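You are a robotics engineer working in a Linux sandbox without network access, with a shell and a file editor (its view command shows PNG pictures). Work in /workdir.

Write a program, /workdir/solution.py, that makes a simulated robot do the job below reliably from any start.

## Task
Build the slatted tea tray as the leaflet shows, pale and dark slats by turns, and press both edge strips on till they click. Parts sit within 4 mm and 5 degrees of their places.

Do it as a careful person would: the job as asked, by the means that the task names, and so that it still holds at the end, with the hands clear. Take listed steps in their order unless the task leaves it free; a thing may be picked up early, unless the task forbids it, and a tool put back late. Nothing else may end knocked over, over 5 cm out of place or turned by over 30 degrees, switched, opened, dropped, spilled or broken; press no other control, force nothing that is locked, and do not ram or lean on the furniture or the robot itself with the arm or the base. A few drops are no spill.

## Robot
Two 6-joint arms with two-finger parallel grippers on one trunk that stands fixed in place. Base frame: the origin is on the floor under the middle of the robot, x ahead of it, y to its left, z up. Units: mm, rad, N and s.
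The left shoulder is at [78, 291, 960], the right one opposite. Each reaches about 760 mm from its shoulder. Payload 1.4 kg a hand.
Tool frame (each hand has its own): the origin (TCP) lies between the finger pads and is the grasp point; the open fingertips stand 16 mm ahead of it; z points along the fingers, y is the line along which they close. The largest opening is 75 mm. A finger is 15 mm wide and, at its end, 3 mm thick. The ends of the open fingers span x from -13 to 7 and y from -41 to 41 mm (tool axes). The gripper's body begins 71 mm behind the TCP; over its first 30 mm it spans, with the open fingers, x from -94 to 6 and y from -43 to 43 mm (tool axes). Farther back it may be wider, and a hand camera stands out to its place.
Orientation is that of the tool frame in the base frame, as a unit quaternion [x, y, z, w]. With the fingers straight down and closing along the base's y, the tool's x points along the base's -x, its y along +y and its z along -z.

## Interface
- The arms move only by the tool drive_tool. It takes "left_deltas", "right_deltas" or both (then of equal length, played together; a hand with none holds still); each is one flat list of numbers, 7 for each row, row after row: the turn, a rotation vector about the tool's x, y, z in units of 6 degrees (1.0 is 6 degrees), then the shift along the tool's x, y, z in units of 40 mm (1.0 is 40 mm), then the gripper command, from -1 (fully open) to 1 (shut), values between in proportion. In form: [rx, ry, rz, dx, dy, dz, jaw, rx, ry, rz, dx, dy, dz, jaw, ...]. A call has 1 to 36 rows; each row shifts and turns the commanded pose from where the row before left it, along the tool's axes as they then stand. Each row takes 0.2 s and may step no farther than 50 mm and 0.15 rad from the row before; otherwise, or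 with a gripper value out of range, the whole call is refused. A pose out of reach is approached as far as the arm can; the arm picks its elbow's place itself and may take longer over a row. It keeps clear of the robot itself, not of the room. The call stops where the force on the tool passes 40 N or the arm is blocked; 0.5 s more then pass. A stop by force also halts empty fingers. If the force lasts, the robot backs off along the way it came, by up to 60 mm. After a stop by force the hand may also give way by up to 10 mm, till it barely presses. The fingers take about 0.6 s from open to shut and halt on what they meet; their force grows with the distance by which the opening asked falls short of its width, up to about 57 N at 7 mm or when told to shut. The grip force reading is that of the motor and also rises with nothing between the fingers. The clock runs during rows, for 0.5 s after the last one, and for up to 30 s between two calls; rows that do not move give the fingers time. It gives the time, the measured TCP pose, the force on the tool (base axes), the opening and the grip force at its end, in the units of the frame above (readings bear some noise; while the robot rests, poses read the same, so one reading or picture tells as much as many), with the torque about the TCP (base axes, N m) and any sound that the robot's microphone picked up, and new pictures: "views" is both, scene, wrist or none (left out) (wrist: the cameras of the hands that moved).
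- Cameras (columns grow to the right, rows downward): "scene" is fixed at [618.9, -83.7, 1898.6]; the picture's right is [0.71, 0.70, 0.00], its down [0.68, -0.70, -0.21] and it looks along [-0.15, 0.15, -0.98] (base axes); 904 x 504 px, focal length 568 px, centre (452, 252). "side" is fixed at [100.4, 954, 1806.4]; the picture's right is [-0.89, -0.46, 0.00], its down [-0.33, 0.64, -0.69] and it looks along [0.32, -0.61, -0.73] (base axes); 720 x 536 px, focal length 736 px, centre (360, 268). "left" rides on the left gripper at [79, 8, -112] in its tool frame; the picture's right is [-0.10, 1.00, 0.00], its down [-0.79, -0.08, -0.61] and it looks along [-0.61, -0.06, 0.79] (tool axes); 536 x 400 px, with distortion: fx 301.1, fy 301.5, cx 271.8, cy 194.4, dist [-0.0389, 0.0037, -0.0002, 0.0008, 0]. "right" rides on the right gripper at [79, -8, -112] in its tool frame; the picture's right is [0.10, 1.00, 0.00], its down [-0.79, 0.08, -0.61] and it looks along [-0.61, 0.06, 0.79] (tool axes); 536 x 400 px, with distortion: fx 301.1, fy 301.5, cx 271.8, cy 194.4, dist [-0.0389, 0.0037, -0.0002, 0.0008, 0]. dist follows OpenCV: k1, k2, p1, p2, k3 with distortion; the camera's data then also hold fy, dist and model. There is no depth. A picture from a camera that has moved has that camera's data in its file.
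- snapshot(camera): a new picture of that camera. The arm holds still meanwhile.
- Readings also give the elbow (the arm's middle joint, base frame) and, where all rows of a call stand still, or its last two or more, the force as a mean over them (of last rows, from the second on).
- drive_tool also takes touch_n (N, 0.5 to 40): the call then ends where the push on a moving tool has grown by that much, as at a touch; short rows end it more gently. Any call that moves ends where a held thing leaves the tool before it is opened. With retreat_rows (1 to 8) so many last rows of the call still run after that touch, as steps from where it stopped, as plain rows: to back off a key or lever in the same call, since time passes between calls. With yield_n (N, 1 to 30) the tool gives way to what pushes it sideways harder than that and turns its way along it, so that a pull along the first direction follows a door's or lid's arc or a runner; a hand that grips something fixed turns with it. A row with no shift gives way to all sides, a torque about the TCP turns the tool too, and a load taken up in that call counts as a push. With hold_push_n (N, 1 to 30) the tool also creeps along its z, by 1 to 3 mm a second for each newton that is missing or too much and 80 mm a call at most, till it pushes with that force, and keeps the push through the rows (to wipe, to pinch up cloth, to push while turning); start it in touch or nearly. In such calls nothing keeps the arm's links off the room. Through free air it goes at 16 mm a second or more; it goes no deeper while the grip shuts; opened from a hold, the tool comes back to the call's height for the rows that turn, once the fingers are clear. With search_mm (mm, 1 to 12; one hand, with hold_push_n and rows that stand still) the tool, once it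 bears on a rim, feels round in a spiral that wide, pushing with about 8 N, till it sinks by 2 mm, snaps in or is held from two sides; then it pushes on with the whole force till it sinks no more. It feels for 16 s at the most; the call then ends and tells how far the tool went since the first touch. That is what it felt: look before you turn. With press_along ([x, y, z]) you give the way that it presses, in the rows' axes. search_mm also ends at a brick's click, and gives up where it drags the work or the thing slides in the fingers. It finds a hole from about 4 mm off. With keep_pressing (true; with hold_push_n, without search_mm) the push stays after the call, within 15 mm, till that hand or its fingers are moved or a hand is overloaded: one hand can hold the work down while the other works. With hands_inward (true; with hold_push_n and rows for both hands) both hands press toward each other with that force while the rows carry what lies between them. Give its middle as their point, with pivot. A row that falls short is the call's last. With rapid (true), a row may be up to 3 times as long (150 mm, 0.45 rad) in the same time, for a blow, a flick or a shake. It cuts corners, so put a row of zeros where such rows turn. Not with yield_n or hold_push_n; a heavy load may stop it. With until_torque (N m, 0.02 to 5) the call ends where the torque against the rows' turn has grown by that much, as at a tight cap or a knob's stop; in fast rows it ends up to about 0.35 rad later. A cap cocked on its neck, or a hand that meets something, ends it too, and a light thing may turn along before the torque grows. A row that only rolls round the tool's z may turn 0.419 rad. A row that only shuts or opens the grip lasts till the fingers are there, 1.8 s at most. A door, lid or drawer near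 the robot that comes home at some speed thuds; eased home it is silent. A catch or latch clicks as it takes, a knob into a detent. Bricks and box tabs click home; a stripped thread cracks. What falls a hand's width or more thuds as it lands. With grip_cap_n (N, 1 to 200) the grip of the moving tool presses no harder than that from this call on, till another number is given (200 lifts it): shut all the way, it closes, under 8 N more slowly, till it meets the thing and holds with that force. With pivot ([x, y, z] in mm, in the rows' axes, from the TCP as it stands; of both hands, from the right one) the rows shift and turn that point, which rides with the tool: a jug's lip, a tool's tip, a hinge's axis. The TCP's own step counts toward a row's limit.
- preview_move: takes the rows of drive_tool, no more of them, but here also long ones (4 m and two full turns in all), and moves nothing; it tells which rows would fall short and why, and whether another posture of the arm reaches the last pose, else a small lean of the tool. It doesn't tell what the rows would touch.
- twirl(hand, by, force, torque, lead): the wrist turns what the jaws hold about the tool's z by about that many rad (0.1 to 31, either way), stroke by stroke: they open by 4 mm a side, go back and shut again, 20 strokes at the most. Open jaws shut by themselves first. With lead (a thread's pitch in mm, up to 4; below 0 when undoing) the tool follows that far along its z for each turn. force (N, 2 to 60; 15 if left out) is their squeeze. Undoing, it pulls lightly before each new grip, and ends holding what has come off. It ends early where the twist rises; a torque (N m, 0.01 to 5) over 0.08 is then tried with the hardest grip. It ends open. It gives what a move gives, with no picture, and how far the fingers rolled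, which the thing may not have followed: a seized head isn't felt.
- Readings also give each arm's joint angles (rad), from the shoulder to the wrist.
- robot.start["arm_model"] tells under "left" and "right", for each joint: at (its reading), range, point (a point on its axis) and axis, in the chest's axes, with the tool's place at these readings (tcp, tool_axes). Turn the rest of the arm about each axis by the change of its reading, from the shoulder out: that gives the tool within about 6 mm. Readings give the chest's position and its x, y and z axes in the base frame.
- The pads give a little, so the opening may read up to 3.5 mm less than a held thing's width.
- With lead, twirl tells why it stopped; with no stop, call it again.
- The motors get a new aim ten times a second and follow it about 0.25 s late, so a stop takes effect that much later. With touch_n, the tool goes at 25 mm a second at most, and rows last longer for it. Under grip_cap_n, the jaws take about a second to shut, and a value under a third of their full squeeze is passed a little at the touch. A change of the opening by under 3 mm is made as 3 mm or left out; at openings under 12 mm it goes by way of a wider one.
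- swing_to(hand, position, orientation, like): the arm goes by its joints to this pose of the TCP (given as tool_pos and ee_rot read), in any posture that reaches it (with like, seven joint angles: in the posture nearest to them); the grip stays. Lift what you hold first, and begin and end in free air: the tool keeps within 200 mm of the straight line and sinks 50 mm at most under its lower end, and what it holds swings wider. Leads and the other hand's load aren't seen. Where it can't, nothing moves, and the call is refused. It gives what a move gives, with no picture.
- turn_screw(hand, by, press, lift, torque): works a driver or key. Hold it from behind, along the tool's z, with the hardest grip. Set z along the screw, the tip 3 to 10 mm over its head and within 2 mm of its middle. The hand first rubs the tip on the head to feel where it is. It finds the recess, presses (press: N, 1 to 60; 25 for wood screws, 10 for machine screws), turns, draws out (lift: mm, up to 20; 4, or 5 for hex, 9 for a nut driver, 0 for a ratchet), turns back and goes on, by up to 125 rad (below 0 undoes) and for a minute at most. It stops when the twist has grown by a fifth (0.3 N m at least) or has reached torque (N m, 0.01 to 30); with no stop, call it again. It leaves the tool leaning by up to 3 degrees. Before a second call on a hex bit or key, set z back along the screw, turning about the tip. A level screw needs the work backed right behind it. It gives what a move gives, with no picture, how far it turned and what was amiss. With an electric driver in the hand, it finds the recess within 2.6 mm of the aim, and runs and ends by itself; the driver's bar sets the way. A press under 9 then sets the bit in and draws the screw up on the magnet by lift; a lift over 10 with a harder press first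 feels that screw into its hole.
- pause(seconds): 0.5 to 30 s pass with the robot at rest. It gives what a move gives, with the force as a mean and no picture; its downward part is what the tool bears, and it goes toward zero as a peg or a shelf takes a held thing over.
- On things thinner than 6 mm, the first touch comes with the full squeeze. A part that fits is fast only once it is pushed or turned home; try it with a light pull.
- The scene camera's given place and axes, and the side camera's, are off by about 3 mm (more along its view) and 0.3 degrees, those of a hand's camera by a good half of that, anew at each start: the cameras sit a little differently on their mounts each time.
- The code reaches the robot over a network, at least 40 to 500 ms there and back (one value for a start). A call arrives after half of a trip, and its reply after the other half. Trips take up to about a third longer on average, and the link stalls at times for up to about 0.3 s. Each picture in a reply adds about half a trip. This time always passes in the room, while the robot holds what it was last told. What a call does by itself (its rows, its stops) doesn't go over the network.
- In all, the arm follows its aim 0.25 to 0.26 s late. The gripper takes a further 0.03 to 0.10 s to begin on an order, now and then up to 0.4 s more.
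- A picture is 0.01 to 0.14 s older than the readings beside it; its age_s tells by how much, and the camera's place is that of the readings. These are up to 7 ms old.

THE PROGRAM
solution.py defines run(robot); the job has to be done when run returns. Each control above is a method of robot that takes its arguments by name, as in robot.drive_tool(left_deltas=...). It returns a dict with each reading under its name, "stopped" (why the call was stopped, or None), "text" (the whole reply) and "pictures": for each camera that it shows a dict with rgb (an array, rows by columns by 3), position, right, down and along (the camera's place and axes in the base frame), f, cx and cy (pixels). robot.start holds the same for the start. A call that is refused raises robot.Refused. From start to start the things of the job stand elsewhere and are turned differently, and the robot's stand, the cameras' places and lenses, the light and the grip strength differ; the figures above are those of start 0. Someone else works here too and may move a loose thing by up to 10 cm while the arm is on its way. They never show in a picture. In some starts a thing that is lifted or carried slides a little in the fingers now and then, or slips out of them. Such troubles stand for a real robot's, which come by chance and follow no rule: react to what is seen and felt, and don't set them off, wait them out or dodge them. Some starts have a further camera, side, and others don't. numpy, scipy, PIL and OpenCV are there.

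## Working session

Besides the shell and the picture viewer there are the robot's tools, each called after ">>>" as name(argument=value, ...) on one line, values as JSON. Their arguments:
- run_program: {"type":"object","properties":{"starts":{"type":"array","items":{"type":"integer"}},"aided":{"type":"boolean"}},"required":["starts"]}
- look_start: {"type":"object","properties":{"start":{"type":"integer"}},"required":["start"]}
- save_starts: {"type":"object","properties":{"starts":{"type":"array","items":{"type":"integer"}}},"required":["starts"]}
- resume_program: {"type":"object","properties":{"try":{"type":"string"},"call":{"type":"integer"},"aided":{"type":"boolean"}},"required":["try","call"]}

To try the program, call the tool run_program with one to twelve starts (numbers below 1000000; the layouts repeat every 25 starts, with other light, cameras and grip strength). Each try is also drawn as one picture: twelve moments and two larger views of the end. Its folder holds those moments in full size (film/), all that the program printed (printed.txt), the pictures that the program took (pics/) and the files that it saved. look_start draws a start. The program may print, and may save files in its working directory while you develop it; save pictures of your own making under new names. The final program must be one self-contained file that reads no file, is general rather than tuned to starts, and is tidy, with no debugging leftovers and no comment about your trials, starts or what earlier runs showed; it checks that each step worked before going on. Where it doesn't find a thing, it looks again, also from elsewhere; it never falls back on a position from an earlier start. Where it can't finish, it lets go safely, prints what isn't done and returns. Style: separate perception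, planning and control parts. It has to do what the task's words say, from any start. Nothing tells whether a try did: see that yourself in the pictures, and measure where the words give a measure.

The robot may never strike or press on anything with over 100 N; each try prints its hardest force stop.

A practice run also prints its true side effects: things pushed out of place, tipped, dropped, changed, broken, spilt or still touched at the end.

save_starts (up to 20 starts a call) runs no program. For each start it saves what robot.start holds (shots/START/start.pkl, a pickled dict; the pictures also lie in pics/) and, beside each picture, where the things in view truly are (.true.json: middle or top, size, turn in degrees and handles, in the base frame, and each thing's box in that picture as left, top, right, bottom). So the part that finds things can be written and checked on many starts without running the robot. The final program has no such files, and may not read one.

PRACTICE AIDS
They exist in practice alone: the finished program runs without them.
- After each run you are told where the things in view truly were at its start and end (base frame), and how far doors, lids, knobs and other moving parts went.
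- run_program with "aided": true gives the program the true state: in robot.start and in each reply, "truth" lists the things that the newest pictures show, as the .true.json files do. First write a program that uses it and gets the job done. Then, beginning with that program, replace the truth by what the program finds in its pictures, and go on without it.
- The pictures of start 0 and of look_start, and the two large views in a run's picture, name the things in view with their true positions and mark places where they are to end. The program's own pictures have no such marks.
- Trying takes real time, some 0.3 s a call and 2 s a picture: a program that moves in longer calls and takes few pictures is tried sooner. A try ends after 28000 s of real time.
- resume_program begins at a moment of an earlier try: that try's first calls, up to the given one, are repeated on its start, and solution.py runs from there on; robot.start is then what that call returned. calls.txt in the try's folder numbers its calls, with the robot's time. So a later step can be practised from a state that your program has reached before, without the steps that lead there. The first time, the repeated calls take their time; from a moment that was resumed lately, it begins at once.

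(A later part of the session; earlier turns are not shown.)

```bash
cd /workdir && cat src/c_fit.py src/d_survey.py
```

```text
# ======================================================================================
# Perception: fitting the models' edges to pictures
# ======================================================================================

class Node:
    """An uncertain pose, relative to its parent. With no spread it is taken as known."""

    def __init__(self, local, sigma=None, parent=None):
        self.local, self.parent = local, parent
        self.expect(local, sigma)

    def expect(self, local, sigma):
        """Sets the prior, from six standard deviations or from their covariance."""
        self.local = self.mean = local
        self.covariance = np.diag(np.square(sigma)) if np.ndim(sigma) == 1 else sigma
        self.information = None if sigma is None else np.linalg.inv(self.covariance)

    @property
    def pose(self):
        return self.local if self.parent is None else self.parent.pose @ self.local

    def chain(self):
        return [self] + (self.parent.chain() if self.parent else [])


class Body:
    """A shape that rides on a node."""

    def __init__(self, shape, node):
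        self.shape, self.node = shape, node

    @property
    def pose(self):
        return self.node.pose


class View:
    """A picture with its camera, and the robot's bodies that may hide things in it."""

    def __init__(self, picture, node, screens=()):
        self.image = cv2.GaussianBlur(picture["rgb"].astype(np.float32), (0, 0), 0.6)
        self.focal = np.array([picture["f"], picture.get("fy", picture["f"])])
        self.centre = np.array([picture["cx"], picture["cy"]]) - 0.5
        self.lens = np.asarray(picture.get("dist", np.zeros(5)), float)
        self.node, self.screens = node, list(screens)

    def project(self, points):
        """Pixels of points given in the base frame; far off the picture for those out of view."""
        seen = transform(inverse(self.node.pose), points)
        depth = np.maximum(seen[..., 2], 1.0)
        x, y = seen[..., 0] / depth, seen[..., 1] / depth
        k1, k2, p1, p2, _ = self.lens
        square = np.minimum(x * x + y * y, 4.0)
        radial = 1 + square * (k1 + square * k2)
        bent = np.stack([x * radial + 2 * p1 * x * y + p2 * (square + 2 * x * x),
                         y * radial + p1 * (square + 2 * y * y) + 2 * p2 * x * y], axis=-1)
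        return np.where(((seen[..., 2] > 20) & (square < 4))[..., None], bent * self.focal + self.centre, -1e4)

    def contains(self, pixels, margin=3):
        height, width = self.image.shape[:2]
        return ((pixels >= margin) & (pixels <= np.array([width, height]) - 1 - margin)).all(axis=-1)

    def colours(self, pixels):
        """Colours at a table of pixels."""
        return cv2.remap(self.image, pixels.astype(np.float32), None, cv2.INTER_LINEAR,
                         borderMode=cv2.BORDER_REPLICATE)

    def cast(self, targets, bodies):
        """What the camera sees toward each target: the share of the way, material and normal."""
        origin = self.node.pose[:3, 3]
        rays = targets - origin
        share = np.where(rays[:, 2] < -1e-6, (TABLE_Z - 0.3 - origin[2]) / np.minimum(rays[:, 2], -1e-6), 1e6)
        material, normal = np.full(len(rays), TABLE), np.tile(UP, (len(rays), 1))
        for body in list(bodies) + self.screens:
            place = body.pose
            start, local = transform(inverse(place), origin), rays @ place[:3, :3]
            near = np.arange(len(rays))
            if body.shape.bounds.depth(start) > 0:
                near = np.flatnonzero(np.isfinite(body.shape.bounds.hit(start, local)[0]))
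            for solid in body.shape.solids if len(near) else ():
                entry, face = solid.hit(start, local[near])
                nearer = entry < share[near]
                rows = near[nearer]
                share[rows], material[rows] = entry[nearer], solid.material
                normal[rows] = face[nearer] @ place[:3, :3].T
        return share, material, normal


SINK = 1.0


def expected_colour(material, normal):
    return COLOURS[material] * (0.6 + 0.4 * np.clip(normal[:, 2:], -0.3, 1))


class Outline:
    """The edge points of one body that one view should show, and the step in colour across each."""

    LEAST_CONTRAST = 18.0

    def __init__(self, view, body, bodies):
        self.view, self.body = view, body
        shape, place = body.shape, body.pose
        points = transform(place, shape.points)
        self.resting = np.outer(points[:, 2] < TABLE_Z + 0.8, UP)
        sight = unit(view.node.pose[:3, 3] - points) @ place[:3, :3]
        facing = np.maximum((sight * shape.first_faces).sum(1), (sight * shape.second_faces).sum(1))
        self.rows = np.flatnonzero((facing > 0.05) & view.contains(view.project(points)))
        self.contrast = np.zeros((0, 3))
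        if len(self.rows):
            self._keep_visible(points[self.rows], bodies)
        self.found = self.normals = np.zeros((len(self.rows), 2))
        self.weights = np.zeros(len(self.rows))

    def _keep_visible(self, points, bodies):
        view = self.view
        sight = points - view.node.pose[:3, 3]
        distance = np.linalg.norm(sight, axis=1)
        across = unit(np.cross(sight, self.body.shape.tangents[self.rows] @ self.body.pose[:3, :3].T))
        pixel = across * (distance / view.focal[0])[:, None]
        offsets = (-2.2, -0.3, 0.3, 2.2, 0.0)
        targets = np.vstack([points + offset * pixel for offset in offsets])
        share, material, normal = view.cast(targets, bodies)
        colour = expected_colour(material, normal).reshape(len(offsets), -1, 3)
        share, material = share.reshape(len(offsets), -1), material.reshape(len(offsets), -1)
        contrast = colour[2] - colour[1]
        size = np.linalg.norm(contrast, axis=1)
        beside = np.linalg.norm(colour[0] - colour[1], axis=1) + np.linalg.norm(colour[3] - colour[2], axis=1)
        keep = ((1 - share[4]) * distance < 0.6) & (material != ROBOT).all(axis=0) & (size > self.LEAST_CONTRAST)
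        keep &= beside < 0.8 * size
        toward = view.project(points + pixel) - view.project(points)
        self.rows = self.rows[keep]
        flip = np.sign((self.geometry()[2] * toward[keep]).sum(1))
        self.contrast = contrast[keep] * flip[:, None]

    def __len__(self):
        return len(self.rows)

    def points(self):
        """The points in the base frame. Edges that rest on the table show a little above it."""
        return transform(self.body.pose, self.body.shape.points[self.rows]) + self.resting[self.rows] * SINK

    def geometry(self):
        """The points in the base frame, their pixels, the edges' normals and spacing in pixels."""
        shape, place, points = self.body.shape, self.body.pose, self.points()
        pixels = self.view.project(points)
        along = (self.view.project(points + 0.1 * shape.tangents[self.rows] @ place[:3, :3].T) - pixels) * 10
        return points, pixels, unit(along[:, ::-1] * (1, -1)), np.linalg.norm(along, axis=1)

    def response(self, reach):
        """How much the picture looks like the expected step, each half pixel along the normals."""
        _, pixels, normals, spacing = self.geometry()
        offsets = np.arange(-reach - 1, reach + 1.01, 0.5)
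        line = pixels[:, None] + offsets[:, None] * normals[:, None]
        along = (normals[:, ::-1] * (1, -1) * np.minimum(spacing / 3, 2.0)[:, None])[:, None]
        profile = sum(self.view.colours(line + k * along) for k in (-1, 0, 1)) / 3
        profile = np.einsum("nkc,nc->nk", profile, unit(self.contrast))
        size = np.linalg.norm(self.contrast, axis=1)[:, None]
        return offsets[2:-2], (profile[:, 4:] - profile[:, :-4]) / size, size[:, 0]

    def measure(self, reach):
        """Seeks each point's edge within so many pixels."""
        _, pixels, self.normals, spacing = self.geometry()
        offsets, response, size = self.response(reach)
        middle = response[:, 1:-1]
        peaks = (middle >= response[:, :-2]) & (middle > response[:, 2:]) & (middle > 0.1) & (middle * size[:, None] > 5)
        score = np.where(peaks, np.minimum(middle, 0.45) * np.exp(-(offsets[1:-1] / reach) ** 2), 0)
        rows, best = np.arange(len(self)), score.argmax(axis=1) + 1
        before, peak, after = (response[rows, best + k] for k in (-1, 0, 1))
        fine = np.clip(0.25 * (after - before) / np.maximum(2 * peak - before - after, 1e-6), -0.25, 0.25)
        self.found = pixels + (offsets[best] + fine)[:, None] * self.normals
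        self.weights = (score.max(axis=1) > 0) * np.minimum(spacing / 6, 1) * np.clip(peak * size / 30, 0, 1)
        self.weights *= 1 - 0.8 * self.resting[self.rows, 2]

    def misses(self):
        """How far, in pixels, each point lies from the edge found for it."""
        return ((self.geometry()[1] - self.found) * self.normals).sum(1)

    def support(self):
        """The number of points that lie on an edge in the picture."""
        return int(((self.weights > 0) & (np.abs(self.misses()) < 1.2)).sum()) if len(self) else 0

    def jacobians(self):
        """For each uncertain node, how the misses change with a step of it."""
        points = self.points()
        pixels = self.view.project(points)
        slope = np.stack([((self.view.project(points + 0.05 * axis) - pixels) * self.normals).sum(1) * 20
                          for axis in np.eye(3)], axis=1)
        of_body, of_view = self.body.node.chain(), self.view.node.chain()
        for node in of_body + of_view:
            if node.information is not None and (node in of_body) != (node in of_view):
                place = node.pose
                local = slope @ place[:3, :3] * (1 if node in of_body else -1)
                yield node, np.c_[local, np.cross(transform(inverse(place), points), local)]


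PIXEL_NOISE = 0.8


def adjust(outlines, nodes, tolerance):
    """One robust Gauss-Newton step on the nodes. Returns the posterior information matrix."""
    where = {node: slice(6 * k, 6 * k + 6) for k, node in enumerate(nodes)}
    information, gradient = np.zeros((6 * len(nodes),) * 2), np.zeros(6 * len(nodes))
    for node, block in where.items():
        information[block, block] += node.information
        gradient[block] += node.information @ step_between(node.mean, node.local)
    for outline in outlines:
        misses = outline.misses()
        weights = outline.weights / (1 + (misses / tolerance) ** 2) ** 2 / PIXEL_NOISE ** 2
        blocks = [(where[node], jacobian) for node, jacobian in outline.jacobians() if node in where]
        for block, jacobian in blocks:
            gradient[block] += jacobian.T @ (weights * misses)
            for other, second in blocks:
                information[block, other] += jacobian.T @ (weights[:, None] * second)
    step = -np.linalg.solve(information, gradient)
    for node, block in where.items():
        node.local = node.local @ step_pose(step[block])
    return information


def outlines_of(views, targets, bodies):
    every = (Outline(view, body, bodies) for view in views for body in targets)
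    return [outline for outline in every if len(outline)]


def fit(views, targets, bodies, nodes, reaches=((8, 5), (3, 2))):
    """Moves the nodes till the targets' edges lie on those in the pictures. Returns the outlines."""
    for stage in reaches:
        outlines = outlines_of(views, targets, bodies)
        for reach in stage:
            for outline in outlines:
                outline.measure(reach)
            for share in (0.8, 0.5):
                information = adjust(outlines, nodes, share * reach)
    covariance = np.linalg.inv(information)
    for k, node in enumerate(nodes):
        node.covariance = covariance[6 * k:6 * k + 6, 6 * k:6 * k + 6]
    return outlines


def camera_pose(picture):
    u, _, v = np.linalg.svd(np.c_[picture["right"], picture["down"], picture["along"]])
    return pose(picture["position"], u @ v)


def hand_bodies(node, opening, own_camera):
    bodies = [Body(PALM, node)] + [Body(FINGERS[side], Node(pose((0, side * opening / 2, 0)), parent=node))
                                   for side in SIDES]
    return bodies if own_camera else bodies + [Body(CAMERA_MOUNT, node)]


def slide_search(view, outlines, reach, turns=(0.0,)):
    """The turn of the camera that lays the outlines best on the picture's edges."""
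    blurred = cv2.GaussianBlur(view.image, (0, 0), 2.0)
    slopes = np.dstack([cv2.Sobel(blurred, -1, 1, 0), cv2.Sobel(blurred, -1, 0, 1)]) / 8
    points, _, normals, spacing = (np.concatenate(x) for x in zip(*(o.geometry() for o in outlines)))
    contrast = np.vstack([o.contrast for o in outlines])
    pick = np.flatnonzero(np.diff(np.floor(np.cumsum(spacing) / max(spacing.sum() / 400, 6)), prepend=0))
    size = np.linalg.norm(contrast[pick], axis=1)
    pattern = (normals[pick, :, None] * (contrast[pick] / size[:, None] ** 2)[:, None]).reshape(-1, 6)
    seen = transform(inverse(view.node.pose), points[pick])
    angles = np.arange(-reach, reach + 1e-9, 2.5 / view.focal[0])
    best = (-np.inf, None)
    for turn, tilt in itertools.product(turns, angles):
        vectors = np.c_[np.full(len(angles), tilt), angles, np.full(len(angles), turn)]
        turned = np.einsum("nj,kji->kni", seen, Rotation.from_rotvec(vectors).as_matrix())
        pixels = view.project(transform(view.node.pose, turned))
        column, row = np.clip(np.rint(pixels), 0, np.array(slopes.shape[1::-1]) - 1).astype(int).transpose(2, 0, 1)
        response = np.clip((slopes[row, column] * pattern).sum(-1) * 6, -0.3, 0.7) * view.contains(pixels)
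        scores = response @ np.minimum(size / 120, 1)
        if scores.max() > best[0]:
            best = (scores.max(), vectors[scores.argmax()])
    return pose(axes=rotation(best[1]))


def length_search(body, outlines, reach):
    """The shift of a body along its length that lays its ends and marks best on the pictures' edges."""
    start, shifts, scores = body.node.local, np.arange(-reach, reach + 0.1, 0.5), []
    crosswise = [np.abs(unit(body.shape.tangents[outline.rows])[:, 0]) < 0.8 for outline in outlines]
    for shift in shifts:
        body.node.local = start @ pose((shift, 0, 0))
        scores.append(sum((np.clip(outline.response(0)[1][rows, 0], -0.2, 0.7)
                           * np.minimum(outline.geometry()[3][rows] / 6, 1)).sum()
                          for outline, rows in zip(outlines, crosswise)))
    body.node.local = start
    scores = np.array(scores)
    return shifts[scores.argmax()] if scores.max() > 1.3 * scores[np.abs(shifts) <= 1].max() + 0.6 else 0.0


# ======================================================================================
# Perception: finding parts, and free room, in a picture of the whole table
# ======================================================================================

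CELL = 3.0
GRID = np.stack(np.meshgrid(np.arange(220, 920, CELL), np.arange(-680, 760, CELL), indexing="ij"), axis=-1)


def cells_of(points):
    """Row and column in the table's grid."""
    cells = np.rint((np.asarray(points)[..., :2] - GRID[0, 0]) / CELL).astype(int)
    return tuple(np.moveaxis(np.clip(cells, 0, np.array(GRID.shape[:2]) - 1), -1, 0))


def fill_hull(points):
    mask = np.zeros(GRID.shape[:2], np.uint8)
    corners = np.rint((points[:, 1::-1] - GRID[0, 0, ::-1]) / CELL * 16).astype(np.int32)
    return cv2.fillConvexPoly(mask, cv2.convexHull(corners), 1, shift=4) > 0


def distance_inside(mask):
    """How far each cell lies from the mask's border, in mm."""
    return (cv2.distanceTransform(mask.astype(np.uint8), cv2.DIST_L2, 5) - 0.5) * CELL


def grown(mask, margin):
    return distance_inside(~mask) <= margin


def ramp(values, low, high):
    return np.clip((values - low) / (high - low), 0, 1)


def template(size, yaw, smear):
    """Averaging kernels for a rectangle's inside, surround and ends. Its height smears it sideways."""
    half = np.ceil((np.hypot(*size[:2]) / 2 + np.linalg.norm(smear) + 20) / CELL)
    cells = np.dstack(np.mgrid[-half:half + 1, -half:half + 1]) * CELL
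    beyond = np.array([np.abs((cells + share * smear) @ rotation((0, 0, yaw))[:2, :2]) - size[:2] / 2
                       for share in (-0.5, 0, 0.5)])
    outside = beyond.max(axis=-1).min(axis=0)
    kernels = (ramp(outside, 0.5, -2.5) * ramp(outside, -30, -27), ramp(outside, 1.5, 4.5) * ramp(outside, 11, 8),
               ramp(outside, 4, 7) * ramp(outside, 20, 17) * ramp(beyond[1, ..., 1], 0.5, -2.5))
    return [(kernel / kernel.sum()).astype(np.float32) for kernel in kernels]


class TopView:
    """A picture laid out on the table's grid and sorted into materials."""

    LEAST_SCORE = 0.6

    def __init__(self, view):
        self.view = view
        self.table_colour = self._table_colour()
        self.bare = self.materials(0.0)[TABLE] > 0.5

    def _colours(self, height):
        pixels = self.view.project(np.dstack([GRID, np.full(GRID.shape[:2], TABLE_Z + height)]))
        return self.view.colours(pixels) + 4.0, self.view.contains(pixels)

    def _table_colour(self):
        """The bare table's colour in each cell, as the light falls."""
        colours, seen = self._colours(0.0)
        logs = np.log(colours)
        middle = seen & (np.abs(GRID - (520, 30)) < (210, 480)).all(axis=-1)
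        bright = middle & (logs[..., 2] > np.percentile(logs[middle][:, 2], 45))
        x, y = ((GRID - (520, 30)) / 400).transpose(2, 0, 1)
        terms = np.stack([np.ones_like(x), x, y, y * y], axis=-1)
        level = np.median(logs[bright], axis=0)
        for tolerance in (0.25, 0.15, 0.12):
            miss = logs - level
            alike = middle & (np.abs(miss[..., 1]) < tolerance) & (np.abs(miss[..., 0] - miss[..., 2]) < tolerance / 2.5)
            level = terms @ np.linalg.lstsq(terms[alike], logs[alike], rcond=None)[0]
        return np.exp(level)

    def materials(self, height):
        """For each material, how much each cell looks like it at this height over the table."""
        colours, seen = self._colours(height)
        red, light, blue = np.log(colours / self.table_colour).astype(np.float32).transpose(2, 0, 1)
        redder, yellower = cv2.medianBlur(red - light, 3), cv2.medianBlur(light - blue, 3)
        dim = seen * ramp(light, -0.25, -0.45)
        brown = dim * ramp(redder, 0.04, 0.1) * ramp(redder - yellower, 0.0, 0.07)
        return {TABLE: seen * ramp(light, -0.6, -0.45) * ramp(np.abs(yellower - 0.02), 0.085, 0.055)
                * ramp(redder, 0.09, 0.05),
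                PALE: seen * ramp(yellower, 0.08, 0.18) * ramp(yellower - redder, -0.03, 0.04),
                DARK: brown * ramp(redder, 0.14, 0.24), WALNUT: brown,
                BLACK: dim * ramp(yellower, 0.0, -0.05) * ramp(redder, 0.06, 0.02)}

    def silhouette(self, body, height):
        """The cells that a body covers in the picture."""
        origin = self.view.node.pose[:3, 3]
        corners = [solid.corners for solid in body.shape.solids if solid.material != BRASS]
        rays = transform(body.pose, np.vstack(corners)) - origin
        return fill_hull(origin + rays * ((TABLE_Z + height - origin[2]) / np.minimum(rays[:, 2:], -1.0)))

    def table_top(self):
        """The cells within the table's outline."""
        core = distance_inside(self.bare) > 8
        _, labels, stats, _ = cv2.connectedComponentsWithStats(core.astype(np.uint8))
        pieces = np.flatnonzero(stats[1:, cv2.CC_STAT_AREA] > 0.15 * stats[1:, cv2.CC_STAT_AREA].max()) + 1
        return fill_hull(GRID[self.bare & grown(np.isin(labels, pieces), 12)])

    def find(self, kind, count, known, table, materials):
        """The likeliest poses for so many parts of a kind, away from the bodies already known."""
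        height = min(kind.size[2], WALL_Z)
        maps = self.materials(height / 2)
        taken = np.zeros(GRID.shape[:2], bool)
        for body in known:
            taken |= self.silhouette(body, height / 2)
        alike = (np.max([maps[material] for material in materials], axis=0) * ~taken).astype(np.float32)
        inside = alike + np.float32(0.4) * taken
        around = (np.maximum(maps[TABLE], 0.7 * taken) * table + 0.7 * ~table * (1 - inside)).astype(np.float32)
        sight = np.array([520, 30, TABLE_Z]) - self.view.node.pose[:3, 3]
        smear = sight[:2] / sight[2] * height * (height > 30)
        yaws = np.linspace(0, np.pi, int(kind.size[0] / 4), endpoint=False)
        scores = np.array([sum(weight * cv2.filter2D(image, -1, kernel) for weight, image, kernel in
                               zip((1, 1, -0.6), (inside, around, alike * table), template(kind.size, yaw, smear))) - 1
                           for yaw in yaws])
        scores *= distance_inside(table) > 6
        found = []
        while len(found) < count and scores.max() > self.LEAST_SCORE:
            turn, row, column = np.unravel_index(scores.argmax(), scores.shape)
            found.append(flat_pose(*GRID[row, column], TABLE_Z, yaws[turn]))
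            scores *= ~grown(fill_hull(transform(found[-1], kind.shape.bounds.corners)), 9)
        return found
```

```bash
cd /workdir && cat src/e_kinematics.py src/f_world.py
```

```text
# ======================================================================================
# Planning: an arm's kinematics, and how far its hand truly lies from its readings
# ======================================================================================

def angle_about(axis, start, end):
    return np.arctan2(np.linalg.det([axis, start, end]), start @ end - (axis @ start) * (axis @ end))


class Kinematics:
    """A base swing, three parallel joints and a two-joint wrist, from the robot's own arm model."""

    def __init__(self, model, chest):
        used = [k for k, axis in enumerate(model["axis"]) if np.any(axis)]
        self.at, self.limits = np.array(model["at"])[used], np.array(model["range"])[used]
        self.axes, self.points = unit(np.array(model["axis"])[used]), np.array(model["point"])[used] + chest
        self.rest = pose(np.add(model["tcp"], chest), Rotation.from_matrix(np.transpose(model["tool_axes"])).as_matrix())
        self.wrist = self.points[5] + self.axes[5] * ((self.points[4] - self.points[5]) @ self.axes[5])
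        self.base = self.points[0, :2]
        self.links = np.diff(self.points[1:4], axis=0)
        self.lengths = np.linalg.norm(self.links, axis=1)

    def solve(self, tool):
        """The joint angles for a pose, and the room in mm that the tightest joint has left."""
        base, shoulder, _, wrist_hinge = self.points[:4]
        swing_axis, hinge, _, _, side_axis, roll_axis = self.axes
        move = tool @ inverse(self.rest)
        wrist = transform(move, self.wrist) - base
        swing = angle_about(swing_axis, self.wrist - base, wrist)
        back = rotation(-swing * swing_axis)
        turned = back @ move[:3, :3]
        side = np.arcsin(np.clip(hinge @ turned @ roll_axis, -1, 1)) - np.arcsin(hinge @ roll_axis)
        side *= np.sign(np.linalg.det([hinge, side_axis, roll_axis]))
        sideways = rotation(side * side_axis)
        tilt = angle_about(hinge, sideways @ roll_axis, turned @ roll_axis)
        tilted = rotation(tilt * hinge)
        roll = angle_about(roll_axis, side_axis, (tilted @ sideways).T @ turned @ side_axis)
        span = base + back @ wrist - tilted @ (self.wrist - wrist_hinge) - shoulder
        cosine = (span @ span - self.lengths @ self.lengths) / (2 * self.lengths.prod())
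        bend = np.arccos(np.clip(cosine, -1, 1)) - angle_about(hinge, *self.links)
        lift = angle_about(hinge, self.links[0] + rotation(bend * hinge) @ self.links[1], span)
        joints = wrap(self.at + (swing, lift, bend, tilt - lift - bend, side, roll))
        to_limits = min((joints - self.limits[:, 0]).min(), (self.limits[:, 1] - joints).min())
        return joints, min(self.lengths.sum() - np.linalg.norm(span), 100 * (to_limits - 0.1))

    def frames(self, joints):
        """The joints' axes and points at these angles."""
        move, axes, points = np.eye(4), [], []
        for axis, point, angle in zip(self.axes, self.points, joints - self.at):
            axes.append(move[:3, :3] @ axis)
            points.append(transform(move, point))
            turn = rotation(angle * axis)
            move = move @ pose(point - turn @ point, turn)
        return np.array(axes), np.array(points)

    def polar(self, tool):
        """A pose as heading, radius and height about the arm's base, and the hand's three angles."""
        x, y = tool[:2, 3] - self.base
        heading, (yaw, pitch, roll) = np.arctan2(y, x), hand_angles(tool[:3, :3])
        return np.array([heading, np.hypot(x, y), tool[2, 3], wrap(yaw - heading), pitch, roll])

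    def from_polar(self, heading, radius, z, yaw, pitch=0.0, roll=0.0):
        position = np.r_[self.base + radius * np.array([np.cos(heading), np.sin(heading)]), z]
        return pose(position, hand_axes(heading + yaw, pitch, roll))

    def within_reach(self, tool, room=1.0):
        """The pose itself, or the nearest in or out along the radius that the arm reaches."""
        outward = np.r_[unit(tool[:2, 3] - self.base), 0]
        for shift in sorted(np.arange(-200, 100, 2.0), key=abs):
            if self.solve(shifted(tool, shift * outward))[1] >= room:
                return shifted(tool, shift * outward)
        return None


class Calibration:
    """Learns the true tool pose from the hand camera: a Kalman filter over the arm's faults.

    These are the joints' offsets, scales and play, the seat of the base and of the tool, and a
    remainder that holds only near the place where it was seen.
    """

    REMAINDER = spread(1.0, 0.25)
    PER_LOOK = spread(0.6, 0.15)

    def __init__(self, kinematics, reading):
        self.kinematics, self.reading = kinematics, reading
        sigma = np.r_[np.repeat((2.5, 0.7), 6) * DEG, np.array([0.15, 0.03, 0.08, 0.05, 0.08, 0.1]) * DEG,
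                      spread(10, 1), spread(3, 1.5), self.REMAINDER]
        self.faults, self.covariance = np.zeros(len(sigma)), np.diag(sigma ** 2)
        self.play = np.zeros(6)

    def follow(self, reading):
        """Notes that the arm has moved."""
        turned = self.kinematics.solve(reading)[0] - self.kinematics.solve(self.reading)[0]
        self.play = np.clip(self.play + turned / (0.2 * DEG), -1, 1)
        travel = np.linalg.norm(step_between(self.reading, reading) * np.repeat((1, 200), 3))
        keep = np.ones(len(self.faults))
        keep[-6:] = np.exp(-travel / 300)
        self.faults *= keep
        self.covariance *= np.outer(keep, keep)
        self.covariance[-6:, -6:] += np.diag((1 - keep[-6:] ** 2) * self.REMAINDER ** 2)
        self.reading = reading

    def _effects(self, reading):
        """The step of the tool, in its own axes, for each fault."""
        joints = self.kinematics.solve(reading)[0]
        axes, points = self.kinematics.frames(joints)
        axes, points = np.vstack([axes, np.eye(3)]), np.vstack([points, np.tile(points[0], (3, 1))])
        back = reading[:3, :3]
        turns = np.c_[np.cross(axes, reading[:3, 3] - points) @ back, axes @ back].T
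        return np.c_[turns[:, :6], turns[:, :6] * (joints - (0, 0.7, 1.2, 1.0, 1.57, 0)), turns[:, :6] * self.play,
                     np.r_[back.T, np.zeros((3, 3))], turns[:, 6:], np.eye(6), np.eye(6)]

    def true_pose(self, reading):
        return reading @ step_pose(self._effects(reading) @ self.faults)

    def reading_for(self, true, rounds=3):
        reading = true
        for _ in range(rounds):
            reading = true @ inverse(step_pose(self._effects(reading) @ self.faults))
        return reading

    def expect(self, node):
        """Sets the tool's node to what is known before a picture is fitted."""
        self.covariance[-6:, -6:] += np.diag(self.PER_LOOK ** 2)
        effects = self._effects(self.reading)
        node.expect(self.true_pose(self.reading), effects @ self.covariance @ effects.T)

    def learn(self, node):
        effects = self._effects(self.reading)
        gain = self.covariance @ effects.T @ node.information
        self.faults += gain @ (step_between(self.reading, node.local) - effects @ self.faults)
        self.covariance -= gain @ (np.linalg.inv(node.information) - node.covariance) @ gain.T


# ======================================================================================
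# Perception: what is known of the parts and the hands
# ======================================================================================

LOST, LOOSE, HELD, SEATED = "lost", "loose", "held", "seated"


def lying(shift, turn_deg):
    """The spread of a part that lies flat."""
    return spread((shift, shift, 0.05), (0.02, 0.02, turn_deg))


USUAL_SPREAD = {LOOSE: lying(0.8, 0.5), HELD: spread((1.2, 0.4, 0.7), (0.5, 0.8, 0.3)),
                SEATED: spread((0.8, 0.5, 0.4), (0.6, 0.3, 0.3))}


class Part(Body):
    def __init__(self, kind):
        super().__init__(kind.shape, Node(pose()))
        self.kind, self.state, self.sigma = kind, LOST, None
        self.place = None           # its number among the kind's places, once it is seated
        self.match = None           # the share of its edges found in the last look, if it was in view

    def put(self, state, where, sigma, parent=None):
        self.state, self.sigma, self.node.parent = state, sigma, parent
        self.node.expect(where if parent is None else inverse(parent.pose) @ where, sigma)

    def footprint(self, where=None):
        return fill_hull(transform(self.pose if where is None else where, self.shape.bounds.corners))


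class Hand:
    def __init__(self, name, start):
        self.name, self.side = name, 1 if name == "left" else -1
        self.kinematics = Kinematics(start["arm_model"][name], np.array(start["chest position"]))
        reading = self.reading_in(start)
        self.calibration = Calibration(self.kinematics, reading)
        self.opening = start[name + "_opening"]
        self.node = Node(reading)
        self.camera = Node(inverse(reading) @ camera_pose(start["pictures"][name]), parent=self.node)
        self.load = None

    def reading_in(self, reply):
        return pose(reply[self.name + "_tool_pos"], Rotation.from_quat(reply[self.name + "_ee_rot"]).as_matrix())

    def note(self, reading):
        self.calibration.follow(reading)
        self.node.local = self.calibration.true_pose(reading)

    @property
    def reading(self):
        return self.calibration.reading

    @property
    def pose(self):
        return self.node.pose

    def room(self, tool):
        """How much reach the arm has to spare at a true pose."""
        return self.kinematics.solve(self.calibration.reading_for(tool, 2))[1]


class World:
    LEAST_POINTS = 14
    GOOD_MATCH = 0.55

    def __init__(self, start):
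        self.hands = [Hand(name, start) for name in ("left", "right")]
        self.parts = [Part(kind) for kind in KINDS for _ in range(kind.count)]
        self.frame = self.parts[0]
        self.cameras = {name: Node(camera_pose(picture), spread((3, 3, 5), 0.3))
                        for name, picture in start["pictures"].items() if name in ("scene", "side")}
        self.table = self.foreign = None

    def those(self, state, kind=None):
        return [part for part in self.parts if part.state == state and kind in (None, part.kind)]

    def known(self):
        return [part for part in self.parts if part.state != LOST]

    def _screens(self, viewer):
        return [body for hand in self.hands for body in hand_bodies(hand.node, hand.opening, hand is viewer)]

    def fixed_view(self, name, picture):
        return View(picture, self.cameras[name], self._screens(None))

    def hand_view(self, hand, picture):
        return View(picture, hand.camera, self._screens(hand))

    def free_distance(self, ignore=()):
        """For each cell of the table, the distance to the nearest thing on it."""
        taken = self.foreign.copy()
        for part in self.those(LOOSE):
            if part not in ignore:
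                taken |= part.footprint()
        return distance_inside(~taken)

    def survey(self, view):
        """Seeks the lost parts in one view. Those that lie where they lay keep their poses."""
        top = TopView(view)
        table = top.table_top() if self.table is None else self.table
        fresh = []
        for kind in KINDS:
            lost = self.those(LOST, kind)
            loaded = kind is FRAME and self.those(SEATED)
            materials = (WALNUT, PALE, BLACK) if loaded else (kind.material,)
            known = [part for part in self.known() if part.state != SEATED or self.frame.state != LOST]
            found = top.find(kind, len(lost), known, table, materials) if lost else []
            unclaimed = [where for where in found if not self._confirm(lost, where)]
            for part, where in zip(self.those(LOST, kind), unclaimed):
                yaw = yaw_of(part.pose) + wrap(yaw_of(where) - yaw_of(part.pose), np.pi)
                part.put(LOOSE, flat_pose(*where[:3, 3], yaw), lying(5, 3))
                fresh.append(part)
        if fresh:
            self._refine(view, fresh)
        if self.table is None:
            self._map_table(TopView(view))

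    @staticmethod
    def _confirm(parts, where):
        same = [part for part in parts if part.sigma is not None and part.node.parent is None
                and np.linalg.norm((part.pose - where)[:2, 3]) < (14 if part.kind is FRAME else 8)
                and abs(wrap(yaw_of(part.pose) - yaw_of(where), np.pi)) < 6 * DEG]
        for part in same:
            part.put(LOOSE, part.pose, lying(3, 2))
        return bool(same)

    def _refine(self, view, fresh):
        nodes = [part.node for part in fresh]
        if self.table is not None and view.node.parent is None:
            nodes.append(view.node)
        fit([view], self.known(), self.known(), nodes, ((6, 4), (3, 2)))
        for part in fresh:
            part.sigma = lying(2, 1.5)

    def _map_table(self, top):
        self.table = top.table_top()
        explained = np.any([grown(top.silhouette(part, 0.0), 12) for part in self.known()] + [top.bare], axis=0)
        self.foreign = grown(distance_inside(~explained & (distance_inside(self.table) > 12)) > 5, 8)

    def look(self, pictures, lengthwise=None):
        """Fits the hands and the parts to the hand cameras' pictures. Tells whether they fitted."""
        parts = self.known()
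        for part in parts:
            part.node.expect(part.node.local, part.sigma)
        views = {hand: self.hand_view(hand, picture) for hand, picture in pictures.items()}
        for hand in views:
            hand.calibration.expect(hand.node)
        for hand, view in views.items():
            self._aim_roughly(hand, view)
        nodes = [hand.node for hand in views] + [part.node for part in parts]
        outlines = fit(views.values(), parts, parts, nodes, ((10, 6), (4, 2.5)))
        if lengthwise:
            shift = length_search(lengthwise, [each for each in outlines if each.body is lengthwise], 16)
            if shift:
                lengthwise.node.expect(lengthwise.node.local @ pose((shift, 0, 0)), lengthwise.sigma)
        outlines = fit(views.values(), parts, parts, nodes, ((2.5, 2),))
        return self._accept(views, outlines)

    def _aim_roughly(self, hand, view):
        """Turns a hand whose pose is still vague till the picture roughly fits."""
        sigma = np.sqrt(np.diag(hand.node.covariance))
        reach = min(2.5 * np.hypot(sigma[:3].max() / 170, sigma[3:].max()), 10 * DEG)
        parts = self.known()
        outlines = outlines_of([view], [part for part in parts if part.state != HELD], parts)
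        if reach > 2 * DEG and sum(map(len, outlines)) > self.LEAST_POINTS:
            steps = int(min(2.5 * sigma[3:].max() / (2 * DEG), 3))
            turn = slide_search(view, outlines, reach, np.arange(-steps, steps + 1) * 2 * DEG)
            hand.node.local = hand.camera.pose @ turn @ inverse(hand.camera.local)

    def _match(self, outlines):
        count = sum(map(len, outlines))
        return sum(outline.support() for outline in outlines) / count if count >= self.LEAST_POINTS else None

    def _accept(self, views, outlines):
        fitted = True
        for hand, view in views.items():
            match = self._match([each for each in outlines if each.view is view and each.body.state != HELD])
            if match is not None and match > 0.45:
                hand.calibration.learn(hand.node)
            else:
                hand.node.local, fitted = hand.node.mean, False
        for part in self.known():
            part.match = self._match([outline for outline in outlines if outline.body is part])
            if fitted and self.sees(part):
                seen = np.sqrt(np.diag(part.node.covariance))
                part.sigma = np.maximum(seen, USUAL_SPREAD[part.state])
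            else:
                part.node.local = part.node.mean
        return fitted

    def sees(self, part):
        return part.match is not None and part.match > self.GOOD_MATCH
```

```bash
cd /workdir && cat src/g_plan.py src/h_control.py
```

```text
# ======================================================================================
# Planning: grasps, free spots and pushes
# ======================================================================================

HALF_TURN = flat_pose(0, 0, 0, np.pi)
CLEAR_Z = TABLE_Z + PEG_Z + 16
FAR = 1e3


def clearance(world, tool, opening, ignore=(), rises=(0, 25, 50)):
    """The least distance from a hand, coming straight down to a pose, to the things round it."""
    points = transform(tool, hand_points(opening))
    if world.foreign[cells_of(points)].any():
        return -FAR
    least = transform(tool, BODY_POINTS)[:, 2].min() - TABLE_Z
    points = np.vstack([points + rise * UP for rise in rises])
    points = points[points[:, 2] < CLEAR_Z]
    for part in world.known():
        if part not in ignore and part.state != HELD and len(points):
            local = transform(inverse(part.pose), points)
            local = local[part.shape.bounds.depth(local) < 10]
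            least = min(least, part.shape.depth(local).min()) if len(local) else least
    return least


def shortfall(value, enough, least):
    """A cost that grows from 0 where there is enough to 1 at the least, and is infinite below."""
    return np.inf if value < least else max(0.0, (enough - value) / (enough - least)) ** 2


@dataclass(frozen=True)
class Grasp:
    """The fingers across a part, so far from its middle toward the hand's camera."""

    hand: Hand
    kind: Kind
    offset: float
    pitch: float

    @property
    def tool(self):
        """The tool's pose in the part's frame."""
        height = self.kind.tips_z + 16 * np.cos(self.pitch) + 7 * np.sin(self.pitch)
        return pose((-self.offset - 12 * np.sin(self.pitch), 0, height), hand_axes(0, self.pitch))

    @property
    def cost(self):
        return ((self.pitch - 12 * DEG) / (22 * DEG)) ** 2 + 0.6 * (self.offset / self.kind.grip_range) ** 2


@dataclass
class Stance:
    """A grasp at one pose of a part, with the opening that fits there."""

    grasp: Grasp
    where: np.ndarray
    opening: float
    cost: float

    @property
    def tool(self):
        return self.where @ self.grasp.tool


def usual_grasps(world, kind):
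    return [Grasp(hand, kind, share * kind.grip_range, pitch) for hand in world.hands
            for share in (-0.5, 0, 0.33, 0.66, 1) for pitch in np.arange(5 * DEG, kind.most_pitch + 0.01, 5 * DEG)]


def awkward_grasps(world, kind):
    """Grasps that will do to bring a part nearer: also by its end, and with the hand leaning far."""
    end = kind.grip_range if kind is PAN else min(kind.size[0] / 2 - 12, 90)
    return [Grasp(hand, kind, share * end, pitch * DEG) for hand in world.hands
            for share in (-1, -0.6, -0.3, 0, 0.3, 0.6, 0.8, 1) for pitch in (5, 15, 25, 32, 38, 43, 47)]


def stance(world, part, grasp, where, gaps, least_room, rise=0.0):
    """The better of the two ways round to have this grasp on the part at a pose, or None."""
    options = []
    for turned in (where, where @ HALF_TURN):
        tool = turned @ grasp.tool
        if grasp.hand.kinematics.solve(tool)[1] < -25:
            continue
        room = grasp.hand.room(tool)
        room = min(room, grasp.hand.room(shifted(tool, rise * UP))) if rise and room >= least_room else room
        for gap in gaps if room >= least_room else ():
            opening = grasp.kind.grip_width + 2 * gap
            clear = clearance(world, tool, opening, [part])
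            cost = 2 * shortfall(room, 22, least_room) + shortfall(clear, 5, 1) + 0.08 * (gaps[0] - gap)
            options.append(Stance(grasp, turned, opening, cost))
            if clear > 5:
                break
    return min((option for option in options if option.cost < np.inf), key=lambda option: option.cost, default=None)


def taking(world, part, grasp, where=None):
    return stance(world, part, grasp, part.pose if where is None else where, (9, 6, 4), 4)


def setting(world, part, grasp, where, rise=0.0):
    return stance(world, part, grasp, where, (4,), 8, rise)


def place_pose(world, kind, place):
    return world.frame.pose @ kind.places[place]


def seating(world, part, grasp, place):
    rise = part.kind.entry_z + 5 - part.kind.places[place][2, 3]
    return setting(world, part, grasp, place_pose(world, part.kind, place), rise)


@dataclass
class Transfer:
    """One hand takes a part and sets it down: in a place of the frame, or on the table."""

    part: Part
    take: Stance
    leave: Stance
    place: int = None

    @property
    def cost(self):
        return self.take.cost + self.leave.cost + self.take.grasp.cost


def cheapest(options):
    return min(options, key=lambda option: option.cost, default=None)


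def uncovered(world, parts):
    """Those of the parts that no other one lies on."""
    return [part for part in parts if not any(other.pose[2, 3] > part.pose[2, 3] + 6 and
                                              (other.footprint() & part.footprint()).any()
                                              for other in world.those(LOOSE))]


def plan_direct(world, kind, places):
    """The easiest way to bring a loose part of this kind straight into one of these places."""
    parts, options = uncovered(world, world.those(LOOSE, kind)), []
    for grasp in usual_grasps(world, kind) if parts else ():
        takes = [(part, take) for part in parts for take in [taking(world, part, grasp)] if take]
        for place in places if takes else ():
            leave = seating(world, parts[0], grasp, place)
            options += [Transfer(part, take, leave, place) for part, take in takes if leave]
    return cheapest(options)


def plan_move(world, part, where):
    """The easiest way to lay a part at a pose on the table."""
    pairs = ((taking(world, part, grasp), grasp) for grasp in usual_grasps(world, part.kind))
    pairs = [(take, setting(world, part, grasp, where)) for take, grasp in pairs if take]
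    return cheapest([Transfer(part, take, leave) for take, leave in pairs if leave])


def free_spots(world, part, margin):
    """Poses on the table where the part would lie this far from all else."""
    free = np.minimum(world.free_distance([part]) - margin, distance_inside(world.table) - 12)
    spots = GRID[::6, ::6].reshape(-1, 2)
    spine = np.linspace(-0.5, 0.5, 13) * (part.kind.size[0] - part.kind.size[1])
    for yaw in np.arange(0, np.pi, 15 * DEG):
        line = spots[:, None] + np.outer(spine, (np.cos(yaw), np.sin(yaw)))
        for x, y in spots[free[cells_of(line)].min(axis=1) > part.kind.size[1] / 2]:
            yield flat_pose(x, y, TABLE_Z, yaw)


def plan_relay(world, part, places):
    """A way to lay a part where a hand can take it on to one of the places."""
    takes = [take for grasp in awkward_grasps(world, part.kind) for take in [taking(world, part, grasp)] if take]
    takes = sorted(takes, key=lambda take: take.cost + 0.5 * take.grasp.cost)[:3]
    seats = [seating(world, part, grasp, place) for grasp in usual_grasps(world, part.kind) for place in places]
    seats = sorted(filter(None, seats), key=lambda seat: seat.cost + seat.grasp.cost)[:3]
    if not takes or not seats:
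        return None

    def awkwardness(where):
        total = np.linalg.norm((where - part.pose)[:2, 3]) / 400
        for grasp in (takes[0].grasp, seats[0].grasp):
            out = where[:2, 3] - grasp.hand.kinematics.base
            total += ((np.linalg.norm(out) - 450) / 90) ** 2 + 0.3 * np.sin(yaw_of(where) - np.arctan2(*out[::-1])) ** 2
        return total

    options = []
    for where in sorted(free_spots(world, part, 22), key=awkwardness)[:400]:
        onward = cheapest(filter(None, (taking(world, part, seat.grasp, where) for seat in seats)))
        for take in takes if onward else ():
            leave = setting(world, part, take.grasp, where)
            if leave:
                options.append((leave.cost + onward.cost + take.cost + 0.02 * len(options), Transfer(part, take, leave)))
                break
        if len(options) >= 20:
            break
    return min(options, key=lambda option: option[0])[1] if options else None


def front_spot(world, strips):
    """Where a strip lies along the table's front edge, before the frame."""
    free = np.minimum(world.free_distance(strips + [world.frame]) - 6, distance_inside(world.table) - 7)
    spine = np.c_[np.zeros(19), np.linspace(-140, 140, 19)]
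    sideways = sorted(np.arange(-60, 61, 10), key=abs)
    for x, shift in itertools.product(np.arange(GRID[0, 0, 0], world.frame.pose[0, 3], 2.0), sideways):
        y = world.frame.pose[1, 3] + shift
        if free[cells_of(spine + (x, y))].min() > STRIP.size[1] / 2:
            return flat_pose(x, y, TABLE_Z, 90 * DEG)
    return None


def frame_spot(world):
    """The pose nearest the robot to which the frame can be drawn, square to it, leaving finger room."""
    frame, options = world.frame, []
    yaw = yaw_of(frame.pose) + wrap(90 * DEG - yaw_of(frame.pose), np.pi)
    wanted = {STRIP: 26, BEARER: 22}
    gaps = [(distance_inside(~part.footprint()), wanted.get(part.kind, 8), 3 if part.kind is STRIP else 1)
            for part in world.those(LOOSE) if part is not frame]
    gaps += [(distance_inside(world.table), 10, 3), (distance_inside(~world.foreign), 10, 3)]
    body = np.stack(np.meshgrid(np.linspace(-150, 150, 31), np.linspace(-91, 91, 19), [0]), axis=-1).reshape(-1, 3)
    x, y = frame.pose[:2, 3]
    for nearer, aside in itertools.product(np.arange(0, 300, 4), np.arange(-40, 41, 5)):
        where = flat_pose(x - nearer, y + aside, TABLE_Z, yaw)
        cells = cells_of(transform(where, body))
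        crowding = sum(weight * max(0, gap - distance[cells].min()) for distance, gap, weight in gaps)
        options.append((max(x - nearer, 420) + 0.15 * abs(aside) + 0.1 * abs(y + aside) + 1.5 * crowding, where))
    return min(options, key=lambda option: option[0])[1]


def plan_pull(world, goal):
    """The hand, and its pose in the frame's axes, that best draws the frame by a long wall."""
    options = []
    for hand, side, along, turn, pitch in itertools.product(world.hands, SIDES, (-30, 0, 30), (0, np.pi), (10, 18, 25, 32)):
        grip = pose((along, side * (INNER_Y + 91) / 2, WALL_Z - 10), hand_axes(turn, pitch * DEG))
        room = min(hand.room(where @ grip) for where in (world.frame.pose, goal))
        if room > 4 and clearance(world, world.frame.pose @ grip, 40, [world.frame]) > 2:
            options.append((2 * shortfall(room, 22, 4) + (along / 30) ** 2 + (pitch / 30) ** 2, hand, grip))
    return min(options, key=lambda option: option[0])[1:] if options else None


def fingertips_at(point, axes):
    return pose(point - axes @ TIP, axes)


@dataclass
class Push:
    """The shut fingertips go down at one pose and then along the table by a shift."""

    hand: Hand
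    tool: np.ndarray
    shift: np.ndarray
    cost: float


def plan_hook(world, part):
    """A push that brings a part which lies beyond any grasp nearer: from behind it, or else on its end."""
    hand = min(world.hands, key=lambda hand: np.linalg.norm(part.pose[:2, 3] - hand.kinematics.base))
    out = np.r_[part.pose[:2, 3] - hand.kinematics.base, 0]
    along, across = (part.pose[:3, k] * np.sign(part.pose[:3, k] @ out) for k in (0, 1))
    length, width = part.kind.size[:2] / 2
    radius, out = np.linalg.norm(out), unit(out)
    slant = along @ out
    pushes = [(-share * length * along + (width + behind) * across, -unit(across + out), reach, cost + extra)
              for behind, extra in ((11, 0), (7, 0.6), (4, 1.5))
              for share, reach, cost in ((0, np.clip(radius - 460, 50, 130), 6 * slant ** 2), (0.35, 80, 1.5), (0.75, 60, 2))]
    pushes += [(end * (length + 14) * along - 2 * across, -unit(end * along + 0.6 * across), 55, 6 + end * slant)
               for end in SIDES]
    options = []
    for (offset, way, reach, cost), lean, spin in itertools.product(pushes, range(10, 62, 3), (-85, 85)):
        point = part.pose[:3, 3] + offset + 4.5 * UP
        heading = np.arctan2(*(point[:2] - hand.kinematics.base)[::-1])
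        tool = fingertips_at(point, hand_axes(heading, lean * DEG) @ rotation((0, 0, spin * DEG)))
        if hand.kinematics.solve(tool)[1] < -25 or way @ tool[:3, 0] < -0.5:
            continue
        cost += shortfall(hand.room(tool), 12, 2) + (lean / 40) ** 2
        if cost < np.inf:
            clear = min(clearance(world, shifted(tool, share * reach * way), 0, [part]) for share in (0, 0.5))
            options.append(Push(hand, tool, reach * way, cost + shortfall(clear, 5, 0)))
    return cheapest([option for option in options if option.cost < np.inf])


def plan_press(world, point):
    """The hand and pose whose shut fingertips press most squarely on a point."""
    options = []
    for hand, yaw, pitch in itertools.product(world.hands, range(-60, 61, 30), range(8, 41, 4)):
        heading = np.arctan2(*(point[:2] - hand.kinematics.base)[::-1])
        axes = hand_axes(heading, pitch * DEG) @ rotation((0, 0, yaw * DEG))
        tool = fingertips_at(point, axes)
        cost = shortfall(hand.room(tool), 25, 6) + (pitch / 20) ** 2 + (yaw / 90) ** 2
        options.append(Push(hand, tool, -UP, cost))
    return cheapest([option for option in options if option.cost < np.inf])


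def park_pose(hand):
    return hand.kinematics.from_polar(hand.side * 62 * DEG, 250, 990, 0, 5 * DEG)


def watch_pose(hand, point, distance=290.0):
    """A pose from which the hand's camera looks at a point from the hand's own side."""
    bearing = -hand.side * 58 * DEG
    position = point[:2] - distance * np.array([np.cos(bearing), np.sin(bearing)])
    return pose(np.r_[position, TABLE_Z + 190], hand_axes(bearing, 28 * DEG))


def lookout_poses(world, hand):
    """Poses from which a hand's camera surveys its half of the table."""
    y = world.frame.pose[1, 3] if world.frame.state != LOST else 0.0
    return [pose((x, y + hand.side * aside, TABLE_Z + height), hand_axes(-hand.side * yaw * DEG, pitch * DEG))
            for x, aside, height, yaw, pitch in ((390, 130, 200, 30, 10), (420, 230, 150, 85, 15), (500, 270, 200, 0, 25))]


# ======================================================================================
# Control: moving one arm
# ======================================================================================

class Mishap(Exception):
    """A step did not turn out as it should."""


def eased(count):
    """Shares of a way, for a move that starts and ends gently."""
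    shares = np.arange(1, count + 1) / count
    return shares * shares * (3 - 2 * shares)


def miss_between(actual, wanted):
    """The shift and the turn, in base axes, from one pose to another."""
    return np.r_[wanted[:3, 3] - actual[:3, 3], rotation_vector(wanted[:3, :3] @ actual[:3, :3].T)]


def nudged(matrix, miss):
    return pose(matrix[:3, 3] + miss[:3], rotation(miss[3:]) @ matrix[:3, :3])


class Arm:
    """Moves a hand to true poses. The trim makes up for what friction and load keep it short by."""

    def __init__(self, robot, hand):
        self.robot, self.hand = robot, hand
        self.command, self.trim, self.jaw = hand.reading, np.zeros(6), -1.0
        self.force, self.heard = np.zeros(3), ""

    def drive(self, commands, rests=0):
        """Sends the commanded pose through these, and then rests so many rows."""
        rows = []
        for command in commands:
            step = step_between(self.command, command)
            count = int(max(np.linalg.norm(step[:3]) / 46, np.linalg.norm(step[3:]) / 0.14)) + 1
            for _ in range(count):
                step = step_between(self.command, command) / count
                rows.append([*step[3:] / (6 * DEG), *step[:3] / 40, self.jaw])
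                self.command, count = self.command @ step_pose(step), count - 1
        rows += [[0] * 6 + [self.jaw]] * rests
        self.heard = ""
        for first in range(0, len(rows), 36):
            deltas = [float(number) for row in rows[first:first + 36] for number in row]
            self._check(self.robot.drive_tool(**{self.hand.name + "_deltas": deltas}, views="none"))

    def _check(self, reply):
        hand = self.hand
        hand.note(hand.reading_in(reply))
        hand.opening, self.force = reply[hand.name + "_opening"], np.array(reply[hand.name + "_wrist_force"])
        self.heard += reply["text"]
        if reply["stopped"] or "out of reach" in reply["text"]:
            self.command, self.trim = hand.reading, np.zeros(6)
            raise Mishap(f"the {hand.name} arm stopped: {reply['stopped'] or 'out of reach'}")
        if hand.load and hand.opening < hand.load.kind.grip_width - 5:
            raise Mishap(f"the {hand.load.kind.name} left the fingers")

    def set_opening(self, opening):
        """The fingers go there with the next move."""
        self.jaw = float(np.clip(1 - opening / 37.5, -1, 1))

    def open_to(self, opening):
        self.set_opening(opening)
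        self.drive([], rests=3)

    def _reachable(self, command):
        command = self.hand.kinematics.within_reach(command, 0.5)
        if command is None:
            raise Mishap(f"the {self.hand.name} arm cannot reach")
        return command

    def _command_for(self, tool):
        return self._reachable(nudged(self.hand.calibration.reading_for(tool), self.trim))

    def _line(self, start, end, pace):
        step = step_between(start, end)
        count = int(np.ceil(max(np.linalg.norm(step[:3]) / pace, np.linalg.norm(step[3:]) / 0.06, 1)))
        return [self._reachable(blend(start, end, share)) for share in eased(count + (count > 1))]

    def slide(self, tool, pace=12.0, rests=0):
        """Goes in a straight line, at so many mm a row."""
        self.drive(self._line(self.command, self._command_for(tool), pace), rests)

    def trace(self, tools):
        self.drive([self._command_for(tool) for tool in tools])

    def _raised(self, tool):
        """The pose, lifted if need be till the hand and its load clear all that is on the table."""
        points = hand_points(0)
        if self.hand.load:
            points = np.vstack([points, transform(self.hand.load.node.local, self.hand.load.shape.bounds.corners)])
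        return shifted(tool, max(0, CLEAR_Z - transform(tool, points)[:, 2].min()) * UP)

    def rise(self):
        self.slide(self._raised(self.hand.pose), pace=16)

    def travel(self, tool):
        """Rises, and swings over to a pose, or to over it if it lies low."""
        kinematics, calibration = self.hand.kinematics, self.hand.calibration
        commands = []
        if self._raised(self.hand.pose)[2, 3] > self.hand.pose[2, 3] + 4:
            commands = self._line(self.command, self._command_for(self._raised(self.hand.pose)), 16)
        self.trim = np.zeros(6)
        goal = kinematics.within_reach(calibration.reading_for(self._raised(tool)), 7)
        if goal is None:
            raise Mishap(f"the {self.hand.name} arm cannot reach")
        start, end = kinematics.polar(commands[-1] if commands else self.command), kinematics.polar(goal)
        way = np.abs(end - start)
        count = int(max(np.linalg.norm(way[:3] * (500, 1, 1)) / 28, np.linalg.norm(way[3:]) / 0.085)) + 3
        commands += [self._reachable(kinematics.from_polar(*(start + share * (end - start)))) for share in eased(count)]
        self.drive(commands, rests=1)
        miss = miss_between(self.hand.reading, self.command)
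        if np.linalg.norm(miss[:3]) > 11 or np.linalg.norm(miss[3:]) > 2 * DEG:
            self.command = self.hand.reading

    def settle(self, tool, shift=1.0, turn=0.4 * DEG, tries=4, upright=2.0, gain=0.8):
        """Trims the command till the hand is at the pose. Height and tilt count less by upright."""
        for attempt in range(tries + 1):
            miss = miss_between(self.hand.pose, tool)
            weighed = miss / (1, 1, upright, upright, upright, 1)
            if np.linalg.norm(weighed[:3]) < shift and np.linalg.norm(weighed[3:]) < turn:
                return True
            if attempt < tries:
                self.drive(self._line(self.command, self._reachable(nudged(self.command, gain * miss)), 10))
                self.trim = miss_between(self.hand.calibration.reading_for(tool), self.command)
        return False

    def relax(self):
        """Brings the command back to where the hand is, so that it stops pushing."""
        self.trim = np.zeros(6)
        self.drive(self._line(self.command, self.hand.reading, 10))

    def picture(self):
        """A picture of the hand's camera, once the arm is still."""
        hand = self.hand
        for _ in range(4):
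            picture = self.robot.snapshot(camera=hand.name)["pictures"][hand.name]
            reading = camera_pose(picture) @ inverse(hand.camera.local)
            moved = np.linalg.norm((reading - hand.reading)[:3, 3])
            hand.note(reading)
            if moved < 1.0:
                break
        return picture
```

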